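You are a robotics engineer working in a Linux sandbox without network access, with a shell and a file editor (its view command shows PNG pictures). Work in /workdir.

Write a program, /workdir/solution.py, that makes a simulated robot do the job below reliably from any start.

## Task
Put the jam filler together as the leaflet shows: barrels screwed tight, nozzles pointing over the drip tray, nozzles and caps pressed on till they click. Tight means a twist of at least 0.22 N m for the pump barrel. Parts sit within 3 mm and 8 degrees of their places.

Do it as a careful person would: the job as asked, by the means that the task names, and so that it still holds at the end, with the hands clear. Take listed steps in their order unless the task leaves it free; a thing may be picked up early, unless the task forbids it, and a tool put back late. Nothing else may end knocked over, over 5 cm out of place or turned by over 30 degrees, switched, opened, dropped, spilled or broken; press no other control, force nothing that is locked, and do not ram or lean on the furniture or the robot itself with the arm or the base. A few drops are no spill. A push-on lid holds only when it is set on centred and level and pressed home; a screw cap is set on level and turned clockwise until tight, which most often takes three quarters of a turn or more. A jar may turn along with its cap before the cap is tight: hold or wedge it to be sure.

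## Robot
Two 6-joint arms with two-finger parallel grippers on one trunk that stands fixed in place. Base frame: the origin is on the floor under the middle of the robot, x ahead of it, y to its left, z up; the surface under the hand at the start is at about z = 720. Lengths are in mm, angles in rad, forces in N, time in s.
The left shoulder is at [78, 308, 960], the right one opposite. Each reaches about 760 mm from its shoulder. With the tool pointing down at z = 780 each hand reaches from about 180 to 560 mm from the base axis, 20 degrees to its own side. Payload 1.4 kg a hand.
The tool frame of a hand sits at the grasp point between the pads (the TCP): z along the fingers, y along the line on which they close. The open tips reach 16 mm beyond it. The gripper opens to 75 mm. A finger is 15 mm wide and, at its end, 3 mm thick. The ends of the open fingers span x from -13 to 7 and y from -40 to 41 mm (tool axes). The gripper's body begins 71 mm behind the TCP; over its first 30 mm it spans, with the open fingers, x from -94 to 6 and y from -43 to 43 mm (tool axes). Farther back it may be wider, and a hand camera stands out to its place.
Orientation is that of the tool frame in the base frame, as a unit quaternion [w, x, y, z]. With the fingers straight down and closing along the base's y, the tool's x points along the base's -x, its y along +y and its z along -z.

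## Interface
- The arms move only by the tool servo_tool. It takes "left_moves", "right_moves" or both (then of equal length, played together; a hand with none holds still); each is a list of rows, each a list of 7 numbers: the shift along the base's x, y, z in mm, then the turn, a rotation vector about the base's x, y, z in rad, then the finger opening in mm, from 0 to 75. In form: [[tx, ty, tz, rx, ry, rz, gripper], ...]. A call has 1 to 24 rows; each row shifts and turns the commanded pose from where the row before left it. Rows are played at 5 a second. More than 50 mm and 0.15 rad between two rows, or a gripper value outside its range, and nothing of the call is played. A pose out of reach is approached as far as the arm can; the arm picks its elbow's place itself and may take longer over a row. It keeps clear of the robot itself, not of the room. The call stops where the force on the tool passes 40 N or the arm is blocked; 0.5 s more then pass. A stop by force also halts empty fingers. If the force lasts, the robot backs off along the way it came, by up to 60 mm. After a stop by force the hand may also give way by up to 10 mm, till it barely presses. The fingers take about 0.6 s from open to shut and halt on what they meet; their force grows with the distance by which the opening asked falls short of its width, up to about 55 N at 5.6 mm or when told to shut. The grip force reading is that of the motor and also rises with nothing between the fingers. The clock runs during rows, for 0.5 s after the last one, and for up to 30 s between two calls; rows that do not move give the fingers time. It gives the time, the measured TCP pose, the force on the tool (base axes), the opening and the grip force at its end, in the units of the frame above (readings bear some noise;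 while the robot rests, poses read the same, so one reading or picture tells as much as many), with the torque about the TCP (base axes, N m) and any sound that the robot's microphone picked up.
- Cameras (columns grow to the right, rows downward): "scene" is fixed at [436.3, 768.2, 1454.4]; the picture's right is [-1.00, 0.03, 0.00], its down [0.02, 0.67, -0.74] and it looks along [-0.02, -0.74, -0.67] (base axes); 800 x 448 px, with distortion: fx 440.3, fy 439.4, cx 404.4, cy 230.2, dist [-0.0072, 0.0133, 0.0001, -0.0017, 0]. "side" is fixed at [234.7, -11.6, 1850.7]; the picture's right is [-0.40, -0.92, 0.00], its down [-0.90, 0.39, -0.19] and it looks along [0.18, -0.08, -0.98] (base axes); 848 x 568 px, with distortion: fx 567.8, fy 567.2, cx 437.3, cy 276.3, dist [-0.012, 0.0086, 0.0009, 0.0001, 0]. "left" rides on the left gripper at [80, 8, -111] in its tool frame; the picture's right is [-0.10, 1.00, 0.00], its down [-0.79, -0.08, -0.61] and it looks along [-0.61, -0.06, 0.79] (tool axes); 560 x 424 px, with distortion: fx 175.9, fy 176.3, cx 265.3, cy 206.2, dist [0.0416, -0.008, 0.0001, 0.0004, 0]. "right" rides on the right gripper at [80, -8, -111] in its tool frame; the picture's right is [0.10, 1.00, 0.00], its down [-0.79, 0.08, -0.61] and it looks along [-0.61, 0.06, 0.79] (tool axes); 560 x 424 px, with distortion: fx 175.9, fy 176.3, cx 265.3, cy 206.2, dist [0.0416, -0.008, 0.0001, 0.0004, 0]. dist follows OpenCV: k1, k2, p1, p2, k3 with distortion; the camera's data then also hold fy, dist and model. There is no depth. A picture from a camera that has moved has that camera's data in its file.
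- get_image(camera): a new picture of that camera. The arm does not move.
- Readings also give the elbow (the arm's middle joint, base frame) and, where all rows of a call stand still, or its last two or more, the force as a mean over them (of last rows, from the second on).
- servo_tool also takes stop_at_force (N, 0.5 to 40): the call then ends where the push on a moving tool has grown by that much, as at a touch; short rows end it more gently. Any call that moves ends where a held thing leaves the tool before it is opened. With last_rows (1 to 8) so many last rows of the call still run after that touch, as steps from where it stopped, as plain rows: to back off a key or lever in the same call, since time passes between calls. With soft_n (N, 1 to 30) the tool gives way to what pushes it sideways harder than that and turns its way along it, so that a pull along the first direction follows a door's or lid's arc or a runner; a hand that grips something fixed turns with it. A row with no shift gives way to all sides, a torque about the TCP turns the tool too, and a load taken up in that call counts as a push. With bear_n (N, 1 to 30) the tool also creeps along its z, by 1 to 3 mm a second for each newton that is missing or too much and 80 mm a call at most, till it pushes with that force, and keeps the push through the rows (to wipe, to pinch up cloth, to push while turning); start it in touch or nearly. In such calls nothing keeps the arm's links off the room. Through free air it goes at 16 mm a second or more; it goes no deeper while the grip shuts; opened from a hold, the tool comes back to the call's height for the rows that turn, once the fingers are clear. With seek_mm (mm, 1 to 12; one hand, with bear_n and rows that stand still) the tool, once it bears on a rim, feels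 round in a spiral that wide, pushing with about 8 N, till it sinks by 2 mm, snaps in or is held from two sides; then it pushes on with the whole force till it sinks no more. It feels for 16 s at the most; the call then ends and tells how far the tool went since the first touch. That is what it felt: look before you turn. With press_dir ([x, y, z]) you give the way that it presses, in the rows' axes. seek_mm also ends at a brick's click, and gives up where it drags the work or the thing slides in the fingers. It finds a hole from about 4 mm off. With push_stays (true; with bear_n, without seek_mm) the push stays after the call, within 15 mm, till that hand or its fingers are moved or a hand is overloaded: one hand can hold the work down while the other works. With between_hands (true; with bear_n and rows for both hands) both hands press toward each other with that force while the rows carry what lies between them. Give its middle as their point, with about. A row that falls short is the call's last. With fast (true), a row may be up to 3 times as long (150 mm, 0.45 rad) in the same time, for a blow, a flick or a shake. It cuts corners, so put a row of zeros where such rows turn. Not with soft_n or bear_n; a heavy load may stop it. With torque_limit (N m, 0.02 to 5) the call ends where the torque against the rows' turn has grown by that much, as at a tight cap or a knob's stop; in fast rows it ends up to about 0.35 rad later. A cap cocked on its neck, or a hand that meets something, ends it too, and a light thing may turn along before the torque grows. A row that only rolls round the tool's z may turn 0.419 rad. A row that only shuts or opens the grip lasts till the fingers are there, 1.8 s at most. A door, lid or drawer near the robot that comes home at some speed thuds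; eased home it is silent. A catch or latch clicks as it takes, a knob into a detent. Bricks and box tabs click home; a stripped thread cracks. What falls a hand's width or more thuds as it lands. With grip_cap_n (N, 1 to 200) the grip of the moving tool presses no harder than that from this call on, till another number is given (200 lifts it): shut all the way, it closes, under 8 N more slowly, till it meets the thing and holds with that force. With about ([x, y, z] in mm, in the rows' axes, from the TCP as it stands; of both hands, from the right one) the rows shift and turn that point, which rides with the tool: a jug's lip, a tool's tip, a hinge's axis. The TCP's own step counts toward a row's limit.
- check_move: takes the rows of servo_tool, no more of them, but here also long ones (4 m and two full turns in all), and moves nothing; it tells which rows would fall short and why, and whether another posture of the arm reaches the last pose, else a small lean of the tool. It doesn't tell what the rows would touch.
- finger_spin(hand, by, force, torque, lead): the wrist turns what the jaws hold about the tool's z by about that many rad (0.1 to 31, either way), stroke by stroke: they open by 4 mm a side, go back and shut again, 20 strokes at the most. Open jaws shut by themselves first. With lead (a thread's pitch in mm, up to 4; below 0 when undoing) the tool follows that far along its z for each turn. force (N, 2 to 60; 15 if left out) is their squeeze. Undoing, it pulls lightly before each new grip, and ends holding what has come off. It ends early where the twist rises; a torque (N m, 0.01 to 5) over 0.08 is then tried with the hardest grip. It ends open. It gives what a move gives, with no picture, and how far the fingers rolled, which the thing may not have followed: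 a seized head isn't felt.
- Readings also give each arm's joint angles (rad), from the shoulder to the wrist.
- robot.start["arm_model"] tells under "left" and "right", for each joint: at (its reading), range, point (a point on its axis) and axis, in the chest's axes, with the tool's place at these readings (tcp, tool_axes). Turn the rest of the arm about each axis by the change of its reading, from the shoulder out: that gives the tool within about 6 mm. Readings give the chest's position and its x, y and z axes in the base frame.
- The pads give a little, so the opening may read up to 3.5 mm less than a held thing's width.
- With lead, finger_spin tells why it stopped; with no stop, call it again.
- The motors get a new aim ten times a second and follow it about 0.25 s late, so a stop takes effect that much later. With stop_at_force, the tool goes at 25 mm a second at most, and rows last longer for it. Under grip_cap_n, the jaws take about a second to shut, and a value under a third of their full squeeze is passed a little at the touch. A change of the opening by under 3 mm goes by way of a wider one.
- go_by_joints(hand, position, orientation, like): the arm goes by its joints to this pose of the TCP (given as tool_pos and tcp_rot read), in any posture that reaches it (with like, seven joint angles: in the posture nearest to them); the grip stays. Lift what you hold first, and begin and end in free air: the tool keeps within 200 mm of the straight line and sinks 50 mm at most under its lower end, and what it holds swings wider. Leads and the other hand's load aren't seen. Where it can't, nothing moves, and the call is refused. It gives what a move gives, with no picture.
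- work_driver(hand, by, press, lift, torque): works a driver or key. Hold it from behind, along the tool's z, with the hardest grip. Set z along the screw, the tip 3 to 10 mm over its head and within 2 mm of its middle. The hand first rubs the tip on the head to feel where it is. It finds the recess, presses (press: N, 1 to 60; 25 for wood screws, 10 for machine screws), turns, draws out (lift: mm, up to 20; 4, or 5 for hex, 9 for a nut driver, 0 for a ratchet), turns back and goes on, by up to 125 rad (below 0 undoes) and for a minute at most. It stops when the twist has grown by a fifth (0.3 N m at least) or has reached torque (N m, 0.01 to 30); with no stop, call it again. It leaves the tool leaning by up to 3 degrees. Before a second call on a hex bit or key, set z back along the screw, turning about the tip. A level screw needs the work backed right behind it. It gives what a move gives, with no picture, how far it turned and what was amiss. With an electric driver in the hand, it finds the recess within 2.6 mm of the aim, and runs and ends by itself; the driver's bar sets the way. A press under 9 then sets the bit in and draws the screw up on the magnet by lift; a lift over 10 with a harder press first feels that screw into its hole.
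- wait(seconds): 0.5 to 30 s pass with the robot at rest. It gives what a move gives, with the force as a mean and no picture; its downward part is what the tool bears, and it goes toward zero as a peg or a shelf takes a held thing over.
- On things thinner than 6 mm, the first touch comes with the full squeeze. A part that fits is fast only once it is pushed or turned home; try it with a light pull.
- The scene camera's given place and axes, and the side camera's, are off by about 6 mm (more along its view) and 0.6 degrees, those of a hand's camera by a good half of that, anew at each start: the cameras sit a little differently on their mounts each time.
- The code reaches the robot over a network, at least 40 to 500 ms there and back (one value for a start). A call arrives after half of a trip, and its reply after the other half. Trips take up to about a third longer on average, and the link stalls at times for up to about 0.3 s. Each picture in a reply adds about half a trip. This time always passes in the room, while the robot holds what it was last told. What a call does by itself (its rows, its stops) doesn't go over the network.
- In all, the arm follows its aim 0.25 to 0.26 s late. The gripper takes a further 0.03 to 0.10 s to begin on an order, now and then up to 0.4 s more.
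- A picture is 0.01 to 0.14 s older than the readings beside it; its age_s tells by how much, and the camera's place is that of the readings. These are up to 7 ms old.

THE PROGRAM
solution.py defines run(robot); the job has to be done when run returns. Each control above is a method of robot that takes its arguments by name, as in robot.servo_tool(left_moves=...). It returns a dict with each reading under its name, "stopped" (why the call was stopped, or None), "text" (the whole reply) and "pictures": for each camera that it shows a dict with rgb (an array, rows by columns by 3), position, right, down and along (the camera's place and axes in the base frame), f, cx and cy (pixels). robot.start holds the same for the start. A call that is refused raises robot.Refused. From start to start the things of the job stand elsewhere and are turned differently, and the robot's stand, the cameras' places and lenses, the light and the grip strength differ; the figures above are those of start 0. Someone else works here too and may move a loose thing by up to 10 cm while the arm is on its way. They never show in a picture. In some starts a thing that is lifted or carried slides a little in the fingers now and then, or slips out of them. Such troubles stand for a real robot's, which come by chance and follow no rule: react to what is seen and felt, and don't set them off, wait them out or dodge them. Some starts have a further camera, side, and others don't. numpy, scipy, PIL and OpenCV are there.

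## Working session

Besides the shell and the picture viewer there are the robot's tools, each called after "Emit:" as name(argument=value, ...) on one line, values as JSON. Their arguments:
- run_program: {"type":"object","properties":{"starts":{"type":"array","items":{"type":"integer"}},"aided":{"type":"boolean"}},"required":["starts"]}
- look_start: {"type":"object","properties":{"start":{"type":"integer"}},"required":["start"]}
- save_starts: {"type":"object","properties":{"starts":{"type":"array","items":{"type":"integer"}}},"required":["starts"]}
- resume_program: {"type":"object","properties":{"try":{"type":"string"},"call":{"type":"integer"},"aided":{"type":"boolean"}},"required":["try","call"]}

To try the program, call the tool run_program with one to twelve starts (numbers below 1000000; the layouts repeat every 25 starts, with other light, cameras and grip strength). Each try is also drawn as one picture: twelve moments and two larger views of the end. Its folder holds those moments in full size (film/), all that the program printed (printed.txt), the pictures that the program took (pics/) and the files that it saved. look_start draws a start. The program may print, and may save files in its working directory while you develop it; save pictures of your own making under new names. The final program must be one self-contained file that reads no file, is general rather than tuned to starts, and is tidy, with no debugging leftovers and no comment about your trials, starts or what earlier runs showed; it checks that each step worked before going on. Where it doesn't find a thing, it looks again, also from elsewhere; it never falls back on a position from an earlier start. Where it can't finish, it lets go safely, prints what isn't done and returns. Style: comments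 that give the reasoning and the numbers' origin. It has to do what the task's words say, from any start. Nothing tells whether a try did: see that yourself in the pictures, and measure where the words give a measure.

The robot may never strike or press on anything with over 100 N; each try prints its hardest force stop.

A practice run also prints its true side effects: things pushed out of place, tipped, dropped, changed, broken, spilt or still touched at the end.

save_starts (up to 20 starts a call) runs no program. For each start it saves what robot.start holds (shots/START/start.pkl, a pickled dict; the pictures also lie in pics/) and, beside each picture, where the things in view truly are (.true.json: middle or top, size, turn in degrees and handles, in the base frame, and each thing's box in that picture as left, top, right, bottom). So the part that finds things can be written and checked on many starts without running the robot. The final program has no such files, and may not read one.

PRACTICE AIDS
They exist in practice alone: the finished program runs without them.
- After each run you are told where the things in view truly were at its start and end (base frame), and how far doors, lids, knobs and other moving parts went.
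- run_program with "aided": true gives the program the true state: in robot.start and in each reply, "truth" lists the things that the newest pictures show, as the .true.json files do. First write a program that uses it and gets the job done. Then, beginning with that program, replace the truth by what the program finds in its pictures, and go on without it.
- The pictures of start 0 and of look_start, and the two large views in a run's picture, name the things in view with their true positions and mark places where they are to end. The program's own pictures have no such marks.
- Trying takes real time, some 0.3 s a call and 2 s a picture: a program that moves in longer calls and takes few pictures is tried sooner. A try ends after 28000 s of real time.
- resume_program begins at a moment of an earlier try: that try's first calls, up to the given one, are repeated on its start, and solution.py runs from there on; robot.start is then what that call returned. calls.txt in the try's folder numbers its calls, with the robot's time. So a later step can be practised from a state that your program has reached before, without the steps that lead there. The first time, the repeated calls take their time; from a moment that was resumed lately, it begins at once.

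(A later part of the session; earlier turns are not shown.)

Emit:
run_program(starts=[225,226,228,229,231,232,235,237,238,240,242,246], aided=true)

```text
start 225: the program ran to its end; ended at 1124 s after 799 calls; force stops 0; side effects: none; picture: runs/031_start225/film.png
truly, at the start (base frame, mm): drip tray middle [428.0, -446.0, 729.0], turned 161.0 degrees; pump valve middle [651.0, 127.0, 730.0], turned 143.0 degrees; seal ring middle [562.0, 221.0, 724.0], turned 20.0 degrees; piston middle [477.0, 92.0, 769.0], turned -19.0 degrees; pump valve middle [653.0, 61.0, 730.0], turned 76.0 degrees; seal ring middle [642.0, 222.0, 724.0], turned -45.0 degrees; piston middle [580.0, 140.0, 769.0], turned 22.0 degrees; push bar middle [349.0, -51.0, 732.0], turned -97.0 degrees; jam hopper middle [643.0, -284.0, 787.0], turned -77.0 degrees; follower plate middle [419.0, -278.0, 750.0], turned 171.0 degrees; hopper lid middle [578.0, 357.0, 736.0], turned -137.0 degrees; pump barrel middle [674.0, -129.0, 755.0], turned -10.0 degrees; piston cap middle [410.0, 259.0, 731.0], turned -8.0 degrees; filling nozzle middle [531.0, -253.0, 747.0], turned -77.0 degrees; pump barrel middle [347.0, 246.0, 755.0], turned -29.0 degrees; piston cap middle [340.0, -274.0, 731.0], turned 107.0 degrees
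truly, at the end (base frame, mm): drip tray middle [426.0, -51.0, 740.0], turned -90.0 degrees; pump valve middle [514.0, 10.0, 775.0], turned 121.0 degrees; seal ring middle [515.0, 9.0, 769.0], turned -10.0 degrees; piston middle [515.0, 10.0, 836.0], turned -28.0 degrees; pump valve middle [515.0, -110.0, 775.0], turned 60.0 degrees; seal ring middle [515.0, -111.0, 769.0], turned -83.0 degrees; piston middle [515.0, -110.0, 836.0], turned 0.0 degrees; push bar middle [516.0, -50.0, 874.0], turned -90.0 degrees; jam hopper middle [587.0, -50.0, 824.0], turned -55.0 degrees; follower plate middle [586.0, -51.0, 841.0], turned -168.0 degrees; hopper lid middle [587.0, -51.0, 891.0], turned 178.0 degrees; pump barrel middle [515.0, -110.0, 808.0], turned -9.0 degrees; piston cap middle [515.0, 10.0, 881.0], turned -23.0 degrees; filling nozzle middle [448.0, -72.0, 784.0], turned -90.0 degrees; pump barrel middle [515.0, 10.0, 808.0], turned -58.0 degrees; piston cap middle [515.0, -110.0, 881.0], turned 115.0 degrees
tray: the tray isn't where it was
bar: the hopper isn't where it was

start 226: the program ran to its end; ended at 1278 s after 751 calls; force stops 0; side effects: none; picture: runs/031_start226/film.png
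truly, at the start (base frame, mm): drip tray middle [369.0, -256.0, 729.0], turned -89.0 degrees; pump valve middle [589.0, 124.0, 730.0], turned 113.0 degrees; seal ring middle [600.0, 286.0, 724.0], turned 9.0 degrees; piston middle [529.0, 280.0, 769.0], turned -9.0 degrees; pump valve middle [338.0, 189.0, 730.0], turned 88.0 degrees; seal ring middle [463.0, 145.0, 724.0], turned 75.0 degrees; piston middle [669.0, 217.0, 769.0], turned -102.0 degrees; push bar middle [334.0, -38.0, 732.0], turned -83.0 degrees; jam hopper middle [650.0, -264.0, 787.0], turned -94.0 degrees; follower plate middle [455.0, -304.0, 750.0], turned -93.0 degrees; hopper lid middle [507.0, 412.0, 736.0], turned 106.0 degrees; pump barrel middle [440.0, 221.0, 755.0], turned -25.0 degrees; piston cap middle [534.0, 164.0, 731.0], turned 0.0 degrees; filling nozzle middle [552.0, -202.0, 747.0], turned -94.0 degrees; pump barrel middle [666.0, 122.0, 755.0], turned 154.0 degrees; piston cap middle [346.0, 103.0, 731.0], turned 73.0 degrees
truly, at the end (base frame, mm): drip tray middle [427.0, -49.0, 740.0], turned -90.0 degrees; pump valve middle [515.0, -109.0, 775.0], turned 83.0 degrees; seal ring middle [516.0, 10.0, 769.0], turned -6.0 degrees; piston middle [516.0, 10.0, 836.0], turned -24.0 degrees; pump valve middle [515.0, 10.0, 775.0], turned 80.0 degrees; seal ring middle [515.0, -110.0, 769.0], turned 60.0 degrees; piston middle [515.0, -109.0, 836.0], turned -132.0 degrees; push bar middle [515.0, -50.0, 874.0], turned -91.0 degrees; jam hopper middle [588.0, -50.0, 824.0], turned -74.0 degrees; follower plate middle [586.0, -53.0, 841.0], turned -74.0 degrees; hopper lid middle [589.0, -51.0, 891.0], turned 62.0 degrees; pump barrel middle [515.0, 10.0, 808.0], turned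 -69.0 degrees; piston cap middle [516.0, 10.0, 881.0], turned -22.0 degrees; filling nozzle middle [448.0, -72.0, 785.0], turned -89.0 degrees; pump barrel middle [515.0, -110.0, 808.0], turned 125.0 degrees; piston cap middle [515.0, -109.0, 881.0], turned 21.0 degrees

start 228: the program ran to its end; ended at 1135 s after 820 calls; force stops 0; side effects: none; picture: runs/031_start228/film.png
truly, at the start (base frame, mm): drip tray middle [375.0, -329.0, 729.0], turned -62.0 degrees; pump valve middle [594.0, 147.0, 730.0], turned 5.0 degrees; seal ring middle [635.0, 290.0, 724.0], turned 45.0 degrees; piston middle [673.0, -19.0, 769.0], turned 138.0 degrees; pump valve middle [559.0, 318.0, 730.0], turned 148.0 degrees; seal ring middle [493.0, 163.0, 724.0], turned 92.0 degrees; piston middle [374.0, 313.0, 769.0], turned 150.0 degrees; push bar middle [345.0, 7.0, 732.0], turned -84.0 degrees; jam hopper middle [617.0, -246.0, 787.0], turned -99.0 degrees; follower plate middle [417.0, -201.0, 750.0], turned -5.0 degrees; hopper lid middle [489.0, 433.0, 736.0], turned -47.0 degrees; pump barrel middle [382.0, 213.0, 755.0], turned 78.0 degrees; piston cap middle [378.0, 136.0, 731.0], turned -41.0 degrees; filling nozzle middle [525.0, -176.0, 747.0], turned -99.0 degrees; pump barrel middle [499.0, 261.0, 755.0], turned -12.0 degrees; piston cap middle [338.0, -112.0, 731.0], turned 102.0 degrees
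truly, at the end (base frame, mm): drip tray middle [427.0, 0.0, 740.0], turned -90.0 degrees; pump valve middle [515.0, -60.0, 775.0], turned -17.0 degrees; seal ring middle [515.0, -60.0, 769.0], turned 14.0 degrees; piston middle [514.0, -60.0, 836.0], turned 129.0 degrees; pump valve middle [515.0, 61.0, 775.0], turned 117.0 degrees; seal ring middle [514.0, 61.0, 769.0], turned 60.0 degrees; piston middle [516.0, 61.0, 836.0], turned 115.0 degrees; push bar middle [516.0, 0.0, 874.0], turned -91.0 degrees; jam hopper middle [589.0, 0.0, 824.0], turned -88.0 degrees; follower plate middle [587.0, 0.0, 841.0], turned 9.0 degrees; hopper lid middle [590.0, 1.0, 891.0], turned -88.0 degrees; pump barrel middle [515.0, -60.0, 808.0], turned 24.0 degrees; piston cap middle [514.0, -60.0, 881.0], turned -79.0 degrees; filling nozzle middle [448.0, -22.0, 784.0], turned -90.0 degrees; pump barrel middle [515.0, 60.0, 808.0], turned -42.0 degrees; piston cap middle [516.0, 61.0, 881.0], turned 131.0 degrees
ring: the ring slipped out of the fingers
bar: the bar slipped out of the fingers

start 229: the program ran to its end; ended at 1095 s after 774 calls; force stops 0; side effects: none; picture: runs/031_start229/film.png
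truly, at the start (base frame, mm): drip tray middle [346.0, -260.0, 729.0], turned -91.0 degrees; pump valve middle [317.0, 147.0, 730.0], turned -71.0 degrees; seal ring middle [404.0, 121.0, 724.0], turned 152.0 degrees; piston middle [672.0, 149.0, 769.0], turned 165.0 degrees; pump valve middle [587.0, 248.0, 730.0], turned 21.0 degrees; seal ring middle [583.0, 318.0, 724.0], turned -19.0 degrees; piston middle [672.0, 76.0, 769.0], turned -95.0 degrees; push bar middle [351.0, -44.0, 732.0], turned -84.0 degrees; jam hopper middle [650.0, -279.0, 787.0], turned -95.0 degrees; follower plate middle [451.0, -226.0, 750.0], turned -79.0 degrees; hopper lid middle [439.0, 315.0, 736.0], turned -88.0 degrees; pump barrel middle [566.0, 170.0, 755.0], turned -34.0 degrees; piston cap middle [312.0, 92.0, 731.0], turned 158.0 degrees; filling nozzle middle [553.0, -215.0, 747.0], turned -95.0 degrees; pump barrel middle [486.0, 203.0, 755.0], turned -160.0 degrees; piston cap middle [450.0, -318.0, 731.0], turned -110.0 degrees
truly, at the end (base frame, mm): drip tray middle [427.0, -49.0, 740.0], turned -90.0 degrees; pump valve middle [515.0, 10.0, 775.0], turned -92.0 degrees; seal ring middle [516.0, 10.0, 769.0], turned 137.0 degrees; piston middle [515.0, 10.0, 836.0], turned 151.0 degrees; pump valve middle [514.0, -109.0, 775.0], turned -16.0 degrees; seal ring middle [515.0, -109.0, 769.0], turned -50.0 degrees; piston middle [515.0, -110.0, 836.0], turned -118.0 degrees; push bar middle [516.0, -50.0, 874.0], turned -90.0 degrees; jam hopper middle [588.0, -50.0, 824.0], turned -74.0 degrees; follower plate middle [586.0, -51.0, 841.0], turned -71.0 degrees; hopper lid middle [589.0, -51.0, 891.0], turned -124.0 degrees; pump barrel middle [515.0, 10.0,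 808.0], turned -61.0 degrees; piston cap middle [515.0, 10.0, 881.0], turned 174.0 degrees; filling nozzle middle [448.0, -72.0, 784.0], turned -89.0 degrees; pump barrel middle [515.0, -110.0, 808.0], turned 163.0 degrees; piston cap middle [515.0, -110.0, 881.0], turned -88.0 degrees
valve: the valve doesn't sit in its place
bar: the bar isn't where it was

start 231: the program ran to its end; ended at 996 s after 737 calls; force stops 0; side effects: none; picture: runs/031_start231/film.png
truly, at the start (base frame, mm): drip tray middle [404.0, -215.0, 729.0], turned 4.0 degrees; pump valve middle [404.0, 459.0, 730.0], turned -161.0 degrees; seal ring middle [572.0, 298.0, 724.0], turned -75.0 degrees; piston middle [497.0, 334.0, 769.0], turned 11.0 degrees; pump valve middle [260.0, 90.0, 730.0], turned -163.0 degrees; seal ring middle [332.0, 468.0, 724.0], turned 28.0 degrees; piston middle [617.0, 150.0, 769.0], turned -156.0 degrees; push bar middle [302.0, 150.0, 732.0], turned -90.0 degrees; jam hopper middle [580.0, -70.0, 787.0], turned -90.0 degrees; follower plate middle [362.0, -63.0, 750.0], turned -95.0 degrees; hopper lid middle [513.0, 439.0, 736.0], turned -144.0 degrees; pump barrel middle [398.0, 308.0, 755.0], turned -76.0 degrees; piston cap middle [303.0, 31.0, 731.0], turned 60.0 degrees; filling nozzle middle [478.0, -15.0, 747.0], turned -90.0 degrees; pump barrel middle [286.0, 272.0, 755.0], turned -97.0 degrees; piston cap middle [377.0, -144.0, 731.0], turned -74.0 degrees
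truly, at the end (base frame, mm): drip tray middle [375.0, 150.0, 740.0], turned -90.0 degrees; pump valve middle [464.0, 210.0, 775.0], turned 162.0 degrees; seal ring middle [465.0, 90.0, 769.0], turned -135.0 degrees; piston middle [465.0, 210.0, 836.0], turned 26.0 degrees; pump valve middle [465.0, 90.0, 775.0], turned -125.0 degrees; seal ring middle [465.0, 209.0, 769.0], turned 21.0 degrees; piston middle [465.0, 90.0, 836.0], turned -134.0 degrees; push bar middle [465.0, 150.0, 874.0], turned 90.0 degrees; jam hopper middle [539.0, 150.0, 824.0], turned -76.0 degrees; follower plate middle [539.0, 150.0, 841.0], turned -66.0 degrees; hopper lid middle [539.0, 149.0, 891.0], turned 179.0 degrees; pump barrel middle [465.0, 210.0, 808.0], turned -97.0 degrees; piston cap middle [465.0, 210.0, 881.0], turned 105.0 degrees; filling nozzle middle [398.0, 172.0, 784.0], turned -90.0 degrees; pump barrel middle [465.0, 90.0, 808.0], turned -95.0 degrees; piston cap middle [465.0, 90.0, 881.0], turned -28.0 degrees
tray: the tray isn't where it was

start 232: the program ran to its end; ended at 964 s after 731 calls; force stops 0; side effects: none; picture: runs/031_start232/film.png
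truly, at the start (base frame, mm): drip tray middle [295.0, -252.0, 729.0], turned 106.0 degrees; pump valve middle [310.0, 252.0, 730.0], turned -169.0 degrees; seal ring middle [378.0, 135.0, 724.0], turned -101.0 degrees; piston middle [360.0, 227.0, 769.0], turned 178.0 degrees; pump valve middle [304.0, 173.0, 730.0], turned -95.0 degrees; seal ring middle [284.0, 79.0, 724.0], turned -152.0 degrees; piston middle [608.0, 310.0, 769.0], turned 174.0 degrees; push bar middle [305.0, -94.0, 732.0], turned -87.0 degrees; jam hopper middle [598.0, -257.0, 787.0], turned -91.0 degrees; follower plate middle [398.0, -223.0, 750.0], turned -91.0 degrees; hopper lid middle [505.0, 429.0, 736.0], turned 5.0 degrees; pump barrel middle [634.0, 87.0, 755.0], turned 151.0 degrees; piston cap middle [496.0, 246.0, 731.0], turned -74.0 degrees; filling nozzle middle [497.0, -200.0, 747.0], turned -91.0 degrees; pump barrel middle [557.0, 153.0, 755.0], turned 82.0 degrees; piston cap middle [377.0, -362.0, 731.0], turned -15.0 degrees
truly, at the end (base frame, mm): drip tray middle [376.0, -49.0, 740.0], turned 90.0 degrees; pump valve middle [465.0, -109.0, 775.0], turned -170.0 degrees; seal ring middle [464.0, 10.0, 769.0], turned -109.0 degrees; piston middle [464.0, 10.0, 836.0], turned 156.0 degrees; pump valve middle [466.0, 10.0, 775.0], turned -93.0 degrees; seal ring middle [464.0, -111.0, 769.0], turned 177.0 degrees; piston middle [465.0, -110.0, 836.0], turned 128.0 degrees; push bar middle [464.0, -50.0, 874.0], turned -90.0 degrees; jam hopper middle [538.0, -49.0, 824.0], turned -60.0 degrees; follower plate middle [536.0, -50.0, 841.0], turned -76.0 degrees; hopper lid middle [538.0, -50.0, 891.0], turned -48.0 degrees; pump barrel middle [465.0, -110.0,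 808.0], turned 114.0 degrees; piston cap middle [464.0, 10.0, 881.0], turned -105.0 degrees; filling nozzle middle [398.0, -72.0, 784.0], turned -90.0 degrees; pump barrel middle [465.0, 10.0, 808.0], turned 58.0 degrees; piston cap middle [465.0, -110.0, 881.0], turned 14.0 degrees

start 235: the program ran to its end; ended at 1199 s after 764 calls; force stops 0; side effects: none; picture: runs/031_start235/film.png
truly, at the start (base frame, mm): drip tray middle [347.0, -225.0, 729.0], turned -88.0 degrees; pump valve middle [534.0, 138.0, 730.0], turned -62.0 degrees; seal ring middle [613.0, 157.0, 724.0], turned 52.0 degrees; piston middle [672.0, 64.0, 769.0], turned -94.0 degrees; pump valve middle [553.0, 333.0, 730.0], turned 32.0 degrees; seal ring middle [679.0, 301.0, 724.0], turned 98.0 degrees; piston middle [415.0, 286.0, 769.0], turned -176.0 degrees; push bar middle [342.0, 79.0, 732.0], turned 86.0 degrees; jam hopper middle [652.0, -225.0, 787.0], turned -85.0 degrees; follower plate middle [449.0, -206.0, 750.0], turned -88.0 degrees; hopper lid middle [554.0, 459.0, 736.0], turned 65.0 degrees; pump barrel middle [515.0, 210.0, 755.0], turned 68.0 degrees; piston cap middle [414.0, 214.0, 731.0], turned -114.0 degrees; filling nozzle middle [546.0, -178.0, 747.0], turned -85.0 degrees; pump barrel middle [610.0, 232.0, 755.0], turned 168.0 degrees; piston cap middle [374.0, -336.0, 731.0], turned -46.0 degrees
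truly, at the end (base frame, mm): drip tray middle [425.0, 1.0, 740.0], turned -90.0 degrees; seal ring middle [514.0, -60.0, 769.0], turned -1.0 degrees; piston middle [515.0, -59.0, 836.0], turned -109.0 degrees; pump valve middle [515.0, 61.0, 775.0], turned 2.0 degrees; seal ring middle [514.0, 60.0, 769.0], turned 60.0 degrees; piston middle [515.0, 61.0, 836.0], turned 169.0 degrees; push bar middle [516.0, 2.0, 874.0], turned 90.0 degrees; jam hopper middle [587.0, 0.0, 824.0], turned -61.0 degrees; follower plate middle [587.0, -2.0, 841.0], turned -74.0 degrees; hopper lid middle [587.0, 1.0, 891.0], turned 19.0 degrees; pump barrel middle [515.0, 60.0, 808.0], turned 52.0 degrees; piston cap middle [515.0, 61.0, 881.0], turned -138.0 degrees; filling nozzle middle [448.0, -22.0, 784.0], turned -90.0 degrees; pump barrel middle [515.0, -60.0, 808.0], turned 132.0 degrees; piston cap middle [515.0, -59.0, 881.0], turned -9.0 degrees; filling nozzle middle [448.0, 22.0, 784.0], turned -89.0 degrees
cap: the cap isn't where it was

start 237: the program ran to its end; ended at 1126 s after 786 calls; force stops 0; side effects: none; picture: runs/031_start237/film.png
truly, at the start (base frame, mm): drip tray middle [359.0, -162.0, 729.0], turned -94.0 degrees; pump valve middle [598.0, 349.0, 730.0], turned -34.0 degrees; seal ring middle [420.0, 286.0, 724.0], turned -79.0 degrees; piston middle [671.0, 200.0, 769.0], turned 83.0 degrees; pump valve middle [684.0, 254.0, 730.0], turned -56.0 degrees; seal ring middle [637.0, 421.0, 724.0], turned 50.0 degrees; piston middle [687.0, 46.0, 769.0], turned 163.0 degrees; push bar middle [337.0, 135.0, 732.0], turned -78.0 degrees; jam hopper middle [651.0, -134.0, 787.0], turned -87.0 degrees; follower plate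 middle [453.0, -110.0, 750.0], turned -88.0 degrees; hopper lid middle [456.0, 509.0, 736.0], turned -137.0 degrees; pump barrel middle [550.0, 280.0, 755.0], turned 175.0 degrees; piston cap middle [350.0, 295.0, 731.0], turned 59.0 degrees; filling nozzle middle [547.0, -83.0, 747.0], turned -87.0 degrees; pump barrel middle [458.0, 386.0, 755.0], turned 110.0 degrees; piston cap middle [430.0, -204.0, 731.0], turned -35.0 degrees
truly, at the end (base frame, mm): drip tray middle [425.0, 100.0, 740.0], turned -90.0 degrees; pump valve middle [516.0, 161.0, 775.0], turned -55.0 degrees; seal ring middle [515.0, 161.0, 769.0], turned -100.0 degrees; piston middle [515.0, 161.0, 836.0], turned 83.0 degrees; pump valve middle [514.0, 41.0, 775.0], turned -55.0 degrees; seal ring middle [515.0, 41.0, 769.0], turned 19.0 degrees; piston middle [516.0, 40.0, 836.0], turned 171.0 degrees; push bar middle [516.0, 101.0, 874.0], turned -90.0 degrees; jam hopper middle [589.0, 100.0, 824.0], turned -66.0 degrees; follower plate middle [589.0, 103.0, 841.0], turned -66.0 degrees; hopper lid middle [589.0, 99.0, 891.0], turned 171.0 degrees; pump barrel middle [515.0, 40.0, 808.0], turned 138.0 degrees; piston cap middle [515.0, 161.0, 881.0], turned 52.0 degrees; filling nozzle middle [448.0, 78.0, 784.0], turned -89.0 degrees; pump barrel middle [515.0, 160.0, 808.0], turned 51.0 degrees; piston cap middle [516.0, 40.0, 881.0], turned -13.0 degrees
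valve: the valve doesn't sit in its place
bar: the bar isn't where it was

start 238: the program ran to its end; ended at 1808 s after 1147 calls; force stops 0; side effects: none; picture: runs/031_start238/film.png
truly, at the start (base frame, mm): drip tray middle [317.0, -274.0, 729.0], turned -53.0 degrees; pump valve middle [432.0, 66.0, 730.0], turned 125.0 degrees; seal ring middle [316.0, 132.0, 724.0], turned -151.0 degrees; piston middle [621.0, -186.0, 769.0], turned 154.0 degrees; pump valve middle [551.0, 122.0, 730.0], turned -4.0 degrees; seal ring middle [626.0, 61.0, 724.0], turned -85.0 degrees; piston middle [554.0, 184.0, 769.0], turned 10.0 degrees; push bar middle [301.0, -73.0, 732.0], turned -98.0 degrees; jam hopper middle [580.0, -320.0, 787.0], turned -90.0 degrees; follower plate middle [377.0, -464.0, 750.0], turned -17.0 degrees; hopper lid middle [447.0, 251.0, 736.0], turned 169.0 degrees; pump barrel middle [287.0, 209.0, 755.0], turned -85.0 degrees; piston cap middle [514.0, 61.0, 731.0], turned 112.0 degrees; filling nozzle middle [478.0, -265.0, 747.0], turned -90.0 degrees; pump barrel middle [602.0, 308.0, 755.0], turned 176.0 degrees; piston cap middle [409.0, -271.0, 731.0], turned 165.0 degrees
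truly, at the end (base frame, mm): drip tray middle [373.0, -97.0, 740.0], turned -92.0 degrees; pump valve middle [465.0, -39.0, 775.0], turned 108.0 degrees; seal ring middle [464.0, -38.0, 769.0], turned -160.0 degrees; piston middle [462.0, -159.0, 836.0], turned 160.0 degrees; pump valve middle [462.0, -159.0, 775.0], turned -35.0 degrees; seal ring middle [462.0, -159.0, 769.0], turned -108.0 degrees; piston middle [464.0, -39.0, 836.0], turned -28.0 degrees; push bar middle [462.0, -99.0, 874.0], turned -91.0 degrees; jam hopper middle [645.0, 31.0, 779.0], turned 51.0 degrees; follower plate middle [540.0, -98.0, 815.0], turned 21.0 degrees; hopper lid middle [447.0, 251.0, 736.0], turned 169.0 degrees; pump barrel middle [464.0, -39.0, 808.0], turned -87.0 degrees; piston cap middle [462.0, -159.0, 881.0], turned 88.0 degrees; filling nozzle middle [396.0, -120.0, 784.0], turned -90.0 degrees; pump barrel middle [462.0, -159.0, 808.0], turned 97.0 degrees; piston cap middle [464.0, -39.0, 881.0], turned -167.0 degrees
tray: the tray slipped out of the fingers
hopper: the hopper slipped out of the fingers
follower: the follower doesn't go in
follower: the follower isn't where it was
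follower: the follower doesn't sit in its place
follower: the follower isn't to be seen
follower: there is no way to get the follower to its place
follower: there is no way to get the follower to its place
follower: there is no way to get the follower to its place
follower: there is no way to get the follower to its place
Not done: follower, lid

start 240: the program ran to its end; ended at 1259 s after 729 calls; force stops 0; side effects: none; picture: runs/031_start240/film.png
truly, at the start (base frame, mm): drip tray middle [331.0, -120.0, 729.0], turned -64.0 degrees; pump valve middle [641.0, 201.0, 730.0], turned -88.0 degrees; seal ring middle [343.0, 471.0, 724.0], turned -50.0 degrees; piston middle [512.0, 256.0, 769.0], turned 70.0 degrees; pump valve middle [306.0, 335.0, 730.0], turned -73.0 degrees; seal ring middle [393.0, 245.0, 724.0], turned -159.0 degrees; piston middle [592.0, 358.0, 769.0], turned -120.0 degrees; push bar middle [272.0, 158.0, 732.0], turned 78.0 degrees; jam hopper middle [580.0, -120.0, 787.0], turned -90.0 degrees; follower plate middle [495.0, -310.0, 750.0], turned 73.0 degrees; hopper lid middle [458.0, 529.0, 736.0], turned 23.0 degrees; pump barrel middle [392.0, 325.0, 755.0], turned 92.0 degrees; piston cap middle [514.0, 435.0, 731.0], turned -111.0 degrees; filling nozzle middle [478.0, -65.0, 747.0], turned -90.0 degrees; pump barrel middle [483.0, 342.0, 755.0], turned -102.0 degrees; piston cap middle [310.0, -20.0, 731.0], turned 87.0 degrees
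truly, at the end (base frame, mm): drip tray middle [377.0, 100.0, 740.0], turned -90.0 degrees; pump valve middle [466.0, 39.0, 775.0], turned -117.0 degrees; seal ring middle [464.0, 160.0, 769.0], turned -103.0 degrees; piston middle [464.0, 160.0, 836.0], turned 32.0 degrees; pump valve middle [464.0, 161.0, 775.0], turned -170.0 degrees; seal ring middle [465.0, 40.0, 769.0], turned -137.0 degrees; piston middle [465.0, 40.0, 836.0], turned -157.0 degrees; push bar middle [465.0, 100.0, 874.0], turned 90.0 degrees; jam hopper middle [538.0, 100.0, 824.0], turned -83.0 degrees; follower plate middle [536.0, 98.0, 841.0], turned 110.0 degrees; hopper lid middle [537.0, 100.0, 891.0], turned -29.0 degrees; pump barrel middle [465.0, 40.0, 808.0], turned 37.0 degrees; piston cap middle [464.0, 160.0, 881.0], turned -133.0 degrees; filling nozzle middle [398.0, 123.0, 784.0], turned -91.0 degrees; pump barrel middle [465.0, 160.0, 808.0], turned -153.0 degrees; piston cap middle [465.0, 40.0, 881.0], turned 125.0 degrees
valve: the valve doesn't sit in its place

start 242: the program ran to its end; ended at 1053 s after 797 calls; force stops 0; side effects: none; picture: runs/031_start242/film.png
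truly, at the start (base frame, mm): drip tray middle [380.0, -115.0, 729.0], turned -80.0 degrees; pump valve middle [361.0, -15.0, 730.0], turned 171.0 degrees; seal ring middle [677.0, 449.0, 724.0], turned 133.0 degrees; piston middle [665.0, 219.0, 769.0], turned 103.0 degrees; pump valve middle [661.0, 281.0, 730.0], turned -27.0 degrees; seal ring middle [388.0, 361.0, 724.0], turned -58.0 degrees; piston middle [399.0, 253.0, 769.0], turned -45.0 degrees; push bar middle [362.0, 107.0, 732.0], turned 89.0 degrees; jam hopper middle [636.0, -118.0, 787.0], turned -85.0 degrees; follower plate middle [417.0, -276.0, 750.0], turned -155.0 degrees; hopper lid middle [457.0, 464.0, 736.0], turned -83.0 degrees; pump barrel middle [545.0, 336.0, 755.0], turned -166.0 degrees; piston cap middle [313.0, 150.0, 731.0], turned -164.0 degrees; filling nozzle middle [530.0, -72.0, 747.0], turned -85.0 degrees; pump barrel middle [362.0, 500.0, 755.0], turned 86.0 degrees; piston cap middle [453.0, -94.0, 731.0], turned 58.0 degrees
truly, at the end (base frame, mm): drip tray middle [426.0, 101.0, 740.0], turned -90.0 degrees; pump valve middle [514.0, 160.0, 775.0], turned -159.0 degrees; seal ring middle [514.0, 41.0, 769.0], turned 96.0 degrees; piston middle [516.0, 40.0, 836.0], turned 71.0 degrees; pump valve middle [516.0, 40.0, 775.0], turned -57.0 degrees; seal ring middle [514.0, 159.0, 769.0], turned -51.0 degrees; piston middle [516.0, 160.0, 836.0], turned -36.0 degrees; push bar middle [516.0, 99.0, 874.0], turned 90.0 degrees; jam hopper middle [588.0, 100.0, 824.0], turned -72.0 degrees; follower plate middle [587.0, 102.0, 841.0], turned -117.0 degrees; hopper lid middle [587.0, 99.0, 891.0], turned -128.0 degrees; pump barrel middle [515.0, 160.0, 808.0],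 turned 159.0 degrees; piston cap middle [516.0, 160.0, 881.0], turned -141.0 degrees; filling nozzle middle [448.0, 78.0, 784.0], turned -91.0 degrees; pump barrel middle [515.0, 40.0, 808.0], turned 11.0 degrees; piston cap middle [516.0, 40.0, 881.0], turned 95.0 degrees
valve: the valve doesn't sit in its place
piston: the piston slipped out of the fingers

start 246: the program ran to its end; ended at 1377 s after 935 calls; force stops 0; side effects: none; picture: runs/031_start246/film.png
truly, at the start (base frame, mm): drip tray middle [361.0, -173.0, 729.0], turned -77.0 degrees; pump valve middle [652.0, 441.0, 730.0], turned 122.0 degrees; seal ring middle [419.0, 199.0, 724.0], turned 109.0 degrees; piston middle [680.0, 333.0, 769.0], turned 90.0 degrees; pump valve middle [677.0, 167.0, 730.0], turned -145.0 degrees; seal ring middle [491.0, 335.0, 724.0], turned -40.0 degrees; piston middle [589.0, 351.0, 769.0], turned 154.0 degrees; push bar middle [334.0, 98.0, 732.0], turned -88.0 degrees; jam hopper middle [634.0, -181.0, 787.0], turned -94.0 degrees; follower plate middle [376.0, -317.0, 750.0], turned 174.0 degrees; hopper lid middle [380.0, 307.0, 736.0], turned -82.0 degrees; pump barrel middle [574.0, 259.0, 755.0], turned -76.0 degrees; piston cap middle [349.0, 219.0, 731.0], turned 176.0 degrees; filling nozzle middle [536.0, -118.0, 747.0], turned -94.0 degrees; pump barrel middle [548.0, 537.0, 755.0], turned -129.0 degrees; piston cap middle [440.0, -156.0, 731.0], turned -13.0 degrees
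truly, at the end (base frame, mm): drip tray middle [425.0, 49.0, 740.0], turned -90.0 degrees; pump valve middle [515.0, 109.0, 775.0], turned 84.0 degrees; seal ring middle [514.0, -10.0, 769.0], turned 94.0 degrees; piston middle [515.0, -11.0, 836.0], turned 60.0 degrees; seal ring middle [514.0, 110.0, 769.0], turned -63.0 degrees; piston middle [515.0, 110.0, 836.0], turned 147.0 degrees; push bar middle [514.0, 50.0, 874.0], turned -89.0 degrees; jam hopper middle [588.0, 50.0, 824.0], turned -15.0 degrees; follower plate middle [586.0, 50.0, 841.0], turned -163.0 degrees; hopper lid middle [588.0, 52.0, 891.0], turned -100.0 degrees; pump barrel middle [515.0, 110.0, 808.0], turned -96.0 degrees; piston cap middle [515.0, 110.0, 881.0], turned 161.0 degrees; filling nozzle middle [448.0, 30.0, 784.0], turned -94.0 degrees; pump barrel middle [515.0, -10.0, 808.0], turned 164.0 degrees; piston cap middle [515.0, -11.0, 881.0], turned -5.0 degrees; filling nozzle middle [448.0, 72.0, 784.0], turned -90.0 degrees
hopper: the hopper slipped out of the fingers
hopper: the hopper isn't where it was
hopper: the hopper slipped out of the fingers
hopper: the right hand can't reach there
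hopper: the hopper slipped out of the fingers
lid: the lid slipped out of the fingers
```

```bash
cd /workdir; awk '/### 14 hopper/{f=1} f' runs/031_start238/log.txt | grep -v "     \. \|vantage\|  home" | cut -c1-200 | head -40; echo; awk '/### 14 hopper/{f=1} f' runs/031_start246/log.txt | grep -v "     \. \|vantage\|  home\|trace" | cut -c1-200 | head -90
```

```text
675 ### 14 hopper right tilt 20 cost 0.3 at [ 583.7 -316.2  727.4] lean 0 
687   LOW held hopper part 82/0.14 filler 0.69/87 L0 
687    out of rack [ 0.1  0.2 -1.1] 0.37/20 [ 1.2 -0.1 -0.3  0.1  0.6  0. ]
688    stop stopped in row 1 (right hand): the held thing left the tool; the commanded pose is now the
688 TROUBLE the hopper slipped out of the fingers [([499.0, -317.0, 773.0], [718.0, 828.0], 92)]
701    trace base 0.53
701    trace rack 0.44
701    traced rack 0.49 [0. 0. 0. 0. 0. 0.]
701    enter hopper 213/0.18 lean 1 [538.9 -95.4 824.9] 
701    enter hopper 175/0.12 lean 1 [ 584.3 -316.1  784.6] 
701    suspects hopper [[506.0, -314.0, 765.0], [467.0, -314.0, 765.0], [362.0, -98.0, 765.0], [368.0, -116.0, 765.0], [362.0, -158.0, 765.0]]
705    close hopper fallen 0.57 standing [0.24]
705    enter hopper 262/0.89 lean 92 [ 503.  -313.5  772.5] d[-4.  -3.5] z-2 tilt92
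705 ### 14 hopper right tilt 330 cost 4.1 at [ 561.9 -315.5  774.1] lean 92 
720    SLID hopper 48/0.48>52/0.75 [ 6.8 -1.5  5.6  0.6  6.1  0.3] d[-9.4 -3. ] z74 tilt7
720   brought t1035 off[-2.   0.7] z83.6 lean[-0.5 -4.9] part 52/0.75 filler 0.68/218 L0 F[-5.6, -0.6, -1.7] w4.0  | d[-9.4 -3. ] z74 tilt7
731   by hand t1049 off[ 1.4 -0.6] z69.4 lean[-0.2  0.3] part 52/0.77 filler 0.70/243 L0 F[0.0, 0.4, -0.5] w4.0  | d[-9.2 -3. ] z63 tilt5
737   aimed t1058 off[ 0.7 -1. ] z68.9 lean[-0.1  0.2] part 52/0.77 filler 0.70/243 L0 F[-0.7, -0.8, -0.2] w4.0  | d[-8.5 -4.6] z63 tilt5
738   pushed t1059 off[9.7 3.4] z61.3 lean[-1.9 -0.9] part 52/0.77 filler 0.70/243 L0 F[5.4, -2.8, 8.1] w4.0  | d[-12.7  -4.8] z56 tilt9
740   rested t1060 off[11.4  4.1] z64.1 lean[-1.7 -1.6] part 51/0.59 filler 0.66/285 L0 F[-2.4, -0.9, -1.6] w4.1  | d[-13.3  -4.7] z57 tilt9
748   by hand t1069 off[-0.8 -0.9] z67.1 lean[ 0.1 -0.4] part 52/0.60 filler 0.66/250 L0 F[5.9, 1.1, -1.0] w4.1  | d[-11.6  -5. ] z61 tilt10
754   aimed t1078 off[2.3 0.6] z70.8 lean[-0.2  0.1] part 52/0.60 filler 0.66/250 L0 F[0.8, -0.3, 0.2] w4.0  | d[-11.4  -6. ] z65 tilt9
757   pushed t1081 off[11.2  2.4] z56.6 lean[-2.2 -0.7] part 52/0.60 filler 0.66/250 L0 F[6.0, -1.5, 8.0] w4.0  | d[-16.2  -5. ] z54 tilt14
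759    SLID hopper 48/0.37>47/0.62 [-33.7  -0.2 -27.4   0.1 -22.1  -0.2] d[-14.5  15.4] z54 tilt14
759   rested t1082 off[  6.2 -40. ] z70.2 lean[ 0.6 20.9] part 47/0.62 filler 0.64/306 L0 F[4.4, -0.1, 3.9] w4.1  | d[-14.5  15.4] z54 tilt14
764   LOW held hopper part 47/0.47 filler 0.75/198 L0 d[-14.5  15.6] z59 tilt24
766   by hand t1090 off[-0.8 -1.5] z67.4 lean[-0.3  0.6] part 47/0.51 filler 0.73/212 L0 F[0.1, 0.8, 0.8] w4.1  | d[-14.3  15.5] z55 tilt24
770   aimed t1096 off[-0.3  0. ] z69.1 lean[0.1 0. ] part 47/0.51 filler 0.73/212 L0 F[-2.2, 0.3, -0.4] w4.1  | d[-15.2  15.6] z56 tilt25
771   pushed t1097 off[1.  0.6] z58.2 lean[ 0.  -0.1] part 47/0.51 filler 0.73/212 L0 F[0.2, 0.7, 0.4] w4.0  | d[-14.5  15.1] z45 tilt24
773   lowered t1099 off[0.8 0.4] z45.0 lean[-0.1 -0.1] part 47/0.51 filler 0.73/212 L0 F[0.3, -0.6, 1.1] w4.0  | d[-15.1  15.3] z32 tilt24
775   rested t1100 off[ 0.2 -2.2] z45.1 lean[-0.2  1.1] part 48/0.56 filler 0.71/261 L0 F[2.0, 0.6, -0.7] w4.0  | d[-15.3  16.8] z31 tilt24
779   left 47/0.41 t1104 off[-0.6  0.3] z43.1 lean[-1.3  0.8] part 46/0.24 filler 0.64/288 L0   | d[-7.4  6.4] z23 tilt42
779 == cp 15
779 ### 15 follower right tilt 25 cost 0.5 at [ 381.5 -461.   720.4] lean 0 
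793   brought t1124 off[ 0.9 -1.4] z184.6 lean[-0.1  0.3] part 68/0.82 filler 0.65/238 L0 F[-5.5, -2.2, -2.4] w16.6  | d[-5.7 -2.7] z186 tilt1
808   by hand t1142 off[ 0.8 -0. ] z177.8 lean[-0.5 -0.1] part 68/0.79 filler 0.63/239 L0 F[2.3, -0.2, 11.2] w16.6  | d[-5.3 -2.9] z178 tilt1
814   aimed t1151 off[-0.1 -1.2] z177.8 lean[-0.   0.1] part 68/0.79 filler 0.63/239 L0 F[1.4, 1.0, 9.6] w16.6  | d[-5.7 -1.8] z179 tilt0
815   pushed t1152 off[9.1 7.8] z176.6 lean[-1.9 -2.1] part 68/0.79 filler 0.63/239 L0 F[-0.5, -0.1, 13.7] w16.6  | d[-6.1 -0.5] z177 tilt3
816   sought t1158 off[4.9 4.6] z177.8 lean[ 0.5 -0.9] part 68/0.79 filler 0.63/239 L0 F[-4.4, -2.0, 1.3] w16.6  | d[-6.  -2.9] z179 tilt1
818   rested t1159 off[2.5 4.2] z177.6 lean[ 1.6 -0.6] part 68/0.83 filler 0.63/229 L0 F[-5.2, -1.9, 0.8] w16.6  | d[-4.8 -2.6] z178 tilt1

666 ### 14 hopper right tilt 45 cost 1.5 at [ 636.8 -182.9  727. ] lean 1 
676    out of rack [ 0.5  0.7 -1.9] 0.86/15 [ 0.9  0.4 -0.4  0.1  0.2  0.4]
677    stop stopped in row 9 (right hand): the held thing left the tool; the commanded pose is now the
677 TROUBLE the hopper slipped out of the fingers [([534.0, -166.0, 773.0], [712.0, 834.0], 98)]
692    enter hopper 186/0.24 lean 1 [589.5  48.2 821.5] 
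692    enter hopper 245/0.19 lean 2 [ 637.  -180.4  785.1] 
692    suspects hopper [[424.0, -22.0, 779.0], [278.0, 418.0, 779.0], [263.0, 594.0, 779.0]]
696    close hopper fallen 0.36 standing [0.3]
696    enter hopper 205/0.46 lean 0 [434.3  12.9 779. ] 
696 ### 14 hopper left tilt 35 cost 0.9 at [434.3  12.9 720. ] lean 0 
701   LOW hopper part 98/0.22 filler 0.76/390 L0 refined 0.25 [ 0. 18.] 
701 TROUBLE the hopper isn't where it was [([534.0, -166.0, 773.0], [712.0, 834.0], 98)]
713    enter hopper 127/0.28 lean 1 [589.9  47.9 822.3] 
713    enter hopper 198/0.09 lean 1 [ 637.8 -181.7  785.1] 
713    suspects hopper [[542.0, -173.0, 765.0], [500.0, -161.0, 765.0], [419.0, 16.0, 765.0], [572.0, -131.0, 765.0], [434.0, 133.0, 765.0]]
718    close hopper fallen 0.63 standing [0.21]
718    enter hopper 278/0.98 lean 98 [ 537.8 -168.4  772.5] d[-3.8  2.4] z-8 tilt98
718 ### 14 hopper left tilt 40 cost 5.0 at [ 595.1 -179.1  781.1] lean 98 
733    stop stopped in row 8 (left hand): the held thing left the tool; the commanded pose is now the 
733 TROUBLE the hopper slipped out of the fingers [([570.0, -178.0, 775.0], [708.0, 841.0], 84)]
747    enter hopper 163/0.29 lean 1 [592.7  48.3 823.9] 
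747    enter hopper 180/0.08 lean 1 [ 636.1 -182.6  786.7] 
747    suspects hopper [[582.0, -182.0, 765.0], [588.0, -167.0, 765.0], [612.0, -152.0, 765.0], [570.0, -203.0, 765.0], [414.0, -8.0, 765.0]]
752    close hopper fallen 0.65 standing [0.21]
752    enter hopper 242/1.00 lean 83 [ 574.5 -181.   773.9] d[-4.5  3. ] z-12 tilt84
752 ### 14 hopper right tilt 90 cost 5.0 at [ 545.5 -231.8  767. ] lean 83 
756 TROUBLE the right hand can't reach there [([570.0, -178.0, 775.0], [708.0, 841.0], 84)]
769 ### 14 hopper right tilt 90 cost 6.5 at [ 547.  -231.   767.2] lean 84 
782 TROUBLE the hopper slipped out of the fingers [([572.0, -188.0, 804.0], [741.0, 867.0], 71)]
795    enter hopper 149/0.29 lean 1 [593.1  48.9 823.9] 
795    enter hopper 236/0.13 lean 2 [ 636.5 -180.   786.5] 
795    suspects hopper [[586.0, -180.0, 765.0], [577.0, -201.0, 765.0], [607.0, -144.0, 765.0], [598.0, -162.0, 765.0], [562.0, -153.0, 765.0]]
799    close hopper fallen 0.64 standing [0.22]
799    enter hopper 245/0.99 lean 82 [ 579.  -178.8  774.7] d[-5.   2.8] z-11 tilt82
799 ### 14 hopper right tilt 80 cost 6.6 at [ 554.2 -231.8  766.7] lean 82 
811    SLID hopper 85/0.39>93/0.72 [ 6.2  1.5  7.  -0.5 -5.9  0.8] d[-6.4  1.8] z25 tilt76
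814   brought t1226 off[-5.4 -1.6] z80.6 lean[0.4 0.5] part 93/0.62 filler 0.63/66 L0 F[-0.4, -0.1, 0.5] w3.4  | d[-5.   3.2] z80 tilt1
821   by hand t1232 off[ 0.1 -0.2] z68.5 lean[-0.5  0.2] part 93/0.65 filler 0.72/120 L0 F[-0.9, 0.6, 0.3] w3.8  | d[-5.6  1.1] z68 tilt1
826   aimed t1240 off[-0.6  0.2] z69.2 lean[ 0.1 -0.2] part 93/0.65 filler 0.72/120 L0 F[0.3, 0.3, 0.1] w3.8  | d[-5.5  1. ] z69 tilt0
828   pushed t1242 off[-1.1  1.7] z56.6 lean[-0.  -0.1] part 93/0.65 filler 0.72/120 L0 F[0.4, -0.3, 0.1] w3.8  | d[-3.8  0.4] z56 tilt0
830   lowered t1244 off[-1.1  1.9] z45.5 lean[-0.1 -0.3] part 93/0.65 filler 0.72/120 L0 F[-0.7, -0.8, 2.5] w3.8  | d[-3.8  1.4] z45 tilt1
832   rested t1245 off[1.4 3.6] z45.7 lean[-1.2 -1.7] part 88/0.71 filler 0.64/146 L0 F[4.3, 1.3, -0.1] w3.8  | d[-4.2  0.6] z44 tilt1
836   left 69/0.85 t1248 off[1.3 0.6] z44.5 lean[-0.1  0.2] part 54/0.61 filler 0.63/124 L0   | d[-4.   2.2] z45 tilt0
836 == cp 15
836 ### 15 follower right tilt 45 cost 2.8 at [ 380.5 -320.   720.7] lean 0 
850   brought t1268 off[-6.5 -3.1] z177.9 lean[1.3 1.2] part 65/0.80 filler 0.65/145 L0 F[-0.2, -1.4, -1.6] w16.1  | d[-7.   1.7] z178 tilt2
857   by hand t1274 off[-1.4  0.8] z165.8 lean[ 0.1 -0.2] part 65/0.79 filler 0.70/153 L0 F[3.0, 2.5, 0.1] w16.1  | d[-6.5  1.6] z167 tilt0
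859   aimed t1277 off[-0.5  0.2] z167.1 lean[ 0.1 -0.1] part 65/0.79 filler 0.70/153 L0 F[1.4, 1.0, 0.2] w16.1  | d[-7.3  2.1] z169 tilt0
860   pushed t1279 off[0.4 0.6] z155.1 lean[ 0.  -0.3] part 65/0.79 filler 0.70/153 L0 F[1.7, 0.5, -1.9] w16.1  | d[-8.2  2.8] z156 tilt0
863   lowered t1284 off[1.3 1.8] z97.9 lean[-0.6 -0.7] part 65/0.79 filler 0.70/153 L0 F[-2.0, -0.8, 0.1] w16.1  | d[-7.6  1.6] z99 tilt1
865   rested t1284 off[2.6 3.2] z100.4 lean[-1.2 -1.1] part 5/0.93 filler 0.68/269 L0 F[1.5, 0.0, 0.1] w16.1  | d[-6.8  0.9] z100 tilt1
867   centred t1287 off[-1.1 -0.8] z99.2 lean[0.3 0. ] part 5/0.93 filler 0.68/269 L0 F[0.0, -0.1, 1.5] w16.1  | d[-7.8  1.4] z100 tilt1
871   left 12/0.55 t1290 off[-0.2  0.1] z89.8 lean[-0.3 -0.1] part 12/1.00 filler 0.76/228 L0   | d[-6.3  3. ] z91 tilt0
871 == cp 16
871 ### 16 lid left tilt 40 cost 1.2 at [383.2 304.5 720.9] lean 0 
884    stop stopped in row 8 (left hand): the held thing left the tool; the commanded pose is now the 
884    heard thud
884 TROUBLE the lid slipped out of the fingers [([399.0, 304.0, 736.0], [720.0, 752.0], 0)]
897    enter lid 72/0.00 lean 0 [593.2  46.8 895.6] 
897    suspects lid [[401.0, 304.0, 745.0], [388.0, 330.0, 803.0], [362.0, 328.0, 873.0], [733.0, 183.0, 777.0]]
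901    close lid fallen 0.77 standing [0.75]
901    enter lid 178/0.81 lean 0 [402.3 299.7 736.3] d[-3.3  4.3] z0 tilt0
901 ### 16 lid left tilt 45 cost 1.8 at [402.3 299.7 720.3] lean 0 
914   brought t1352 off[-0.5 -2.5] z187.3 lean[-0.8  0.1] part 63/0.65 filler 0.81/174 L0 F[-1.2, 0.1, -0.3] w18.5  | d[-5.4  3.5] z188 tilt1
920   by hand t1357 off[ 0.  -2.2] z167.5 lean[0.1 0.1] part 63/0.64 filler 0.78/176 L0 F[0.3, -0.6, 0.5] w18.5  | d[-5.   3.2] z168 tilt0
924   aimed t1363 off[-0.  -0.6] z165.7 lean[-0.1  0.1] part 63/0.64 filler 0.78/176 L0 F[1.6, -1.5, 1.2] w18.5  | d[-4.9  5.6] z166 tilt0
926   pushed t1365 off[-0.2 -0.6] z155.4 lean[-0.3  0.2] part 63/0.64 filler 0.78/176 L0 F[-0.2, 0.4, 0.6] w18.5  | d[-4.6  5.5] z157 tilt0
926   lowered t1365 off[-0.2 -0.6] z155.4 lean[-0.3  0.2] part 63/0.64 filler 0.78/176 L0 F[-0.2, 0.4, 0.6] w18.5  | d[-4.6  5.5] z157 tilt0
928   rested t1366 off[1.6 0.6] z156.0 lean[ 0.8 -0.2] part 47/0.98 filler 0.76/178 L0 F[-0.5, -0.3, -0.4] w18.5  | d[-6.3  4.5] z156 tilt0
932   left 59/0.79 t1370 off[1.2 0.6] z154.2 lean[ 0.9 -0.3] part 59/0.91 filler 0.77/173 L0   | d[-6.   4.8] z155 tilt0
935 END 17 cpu 135.550392728
```

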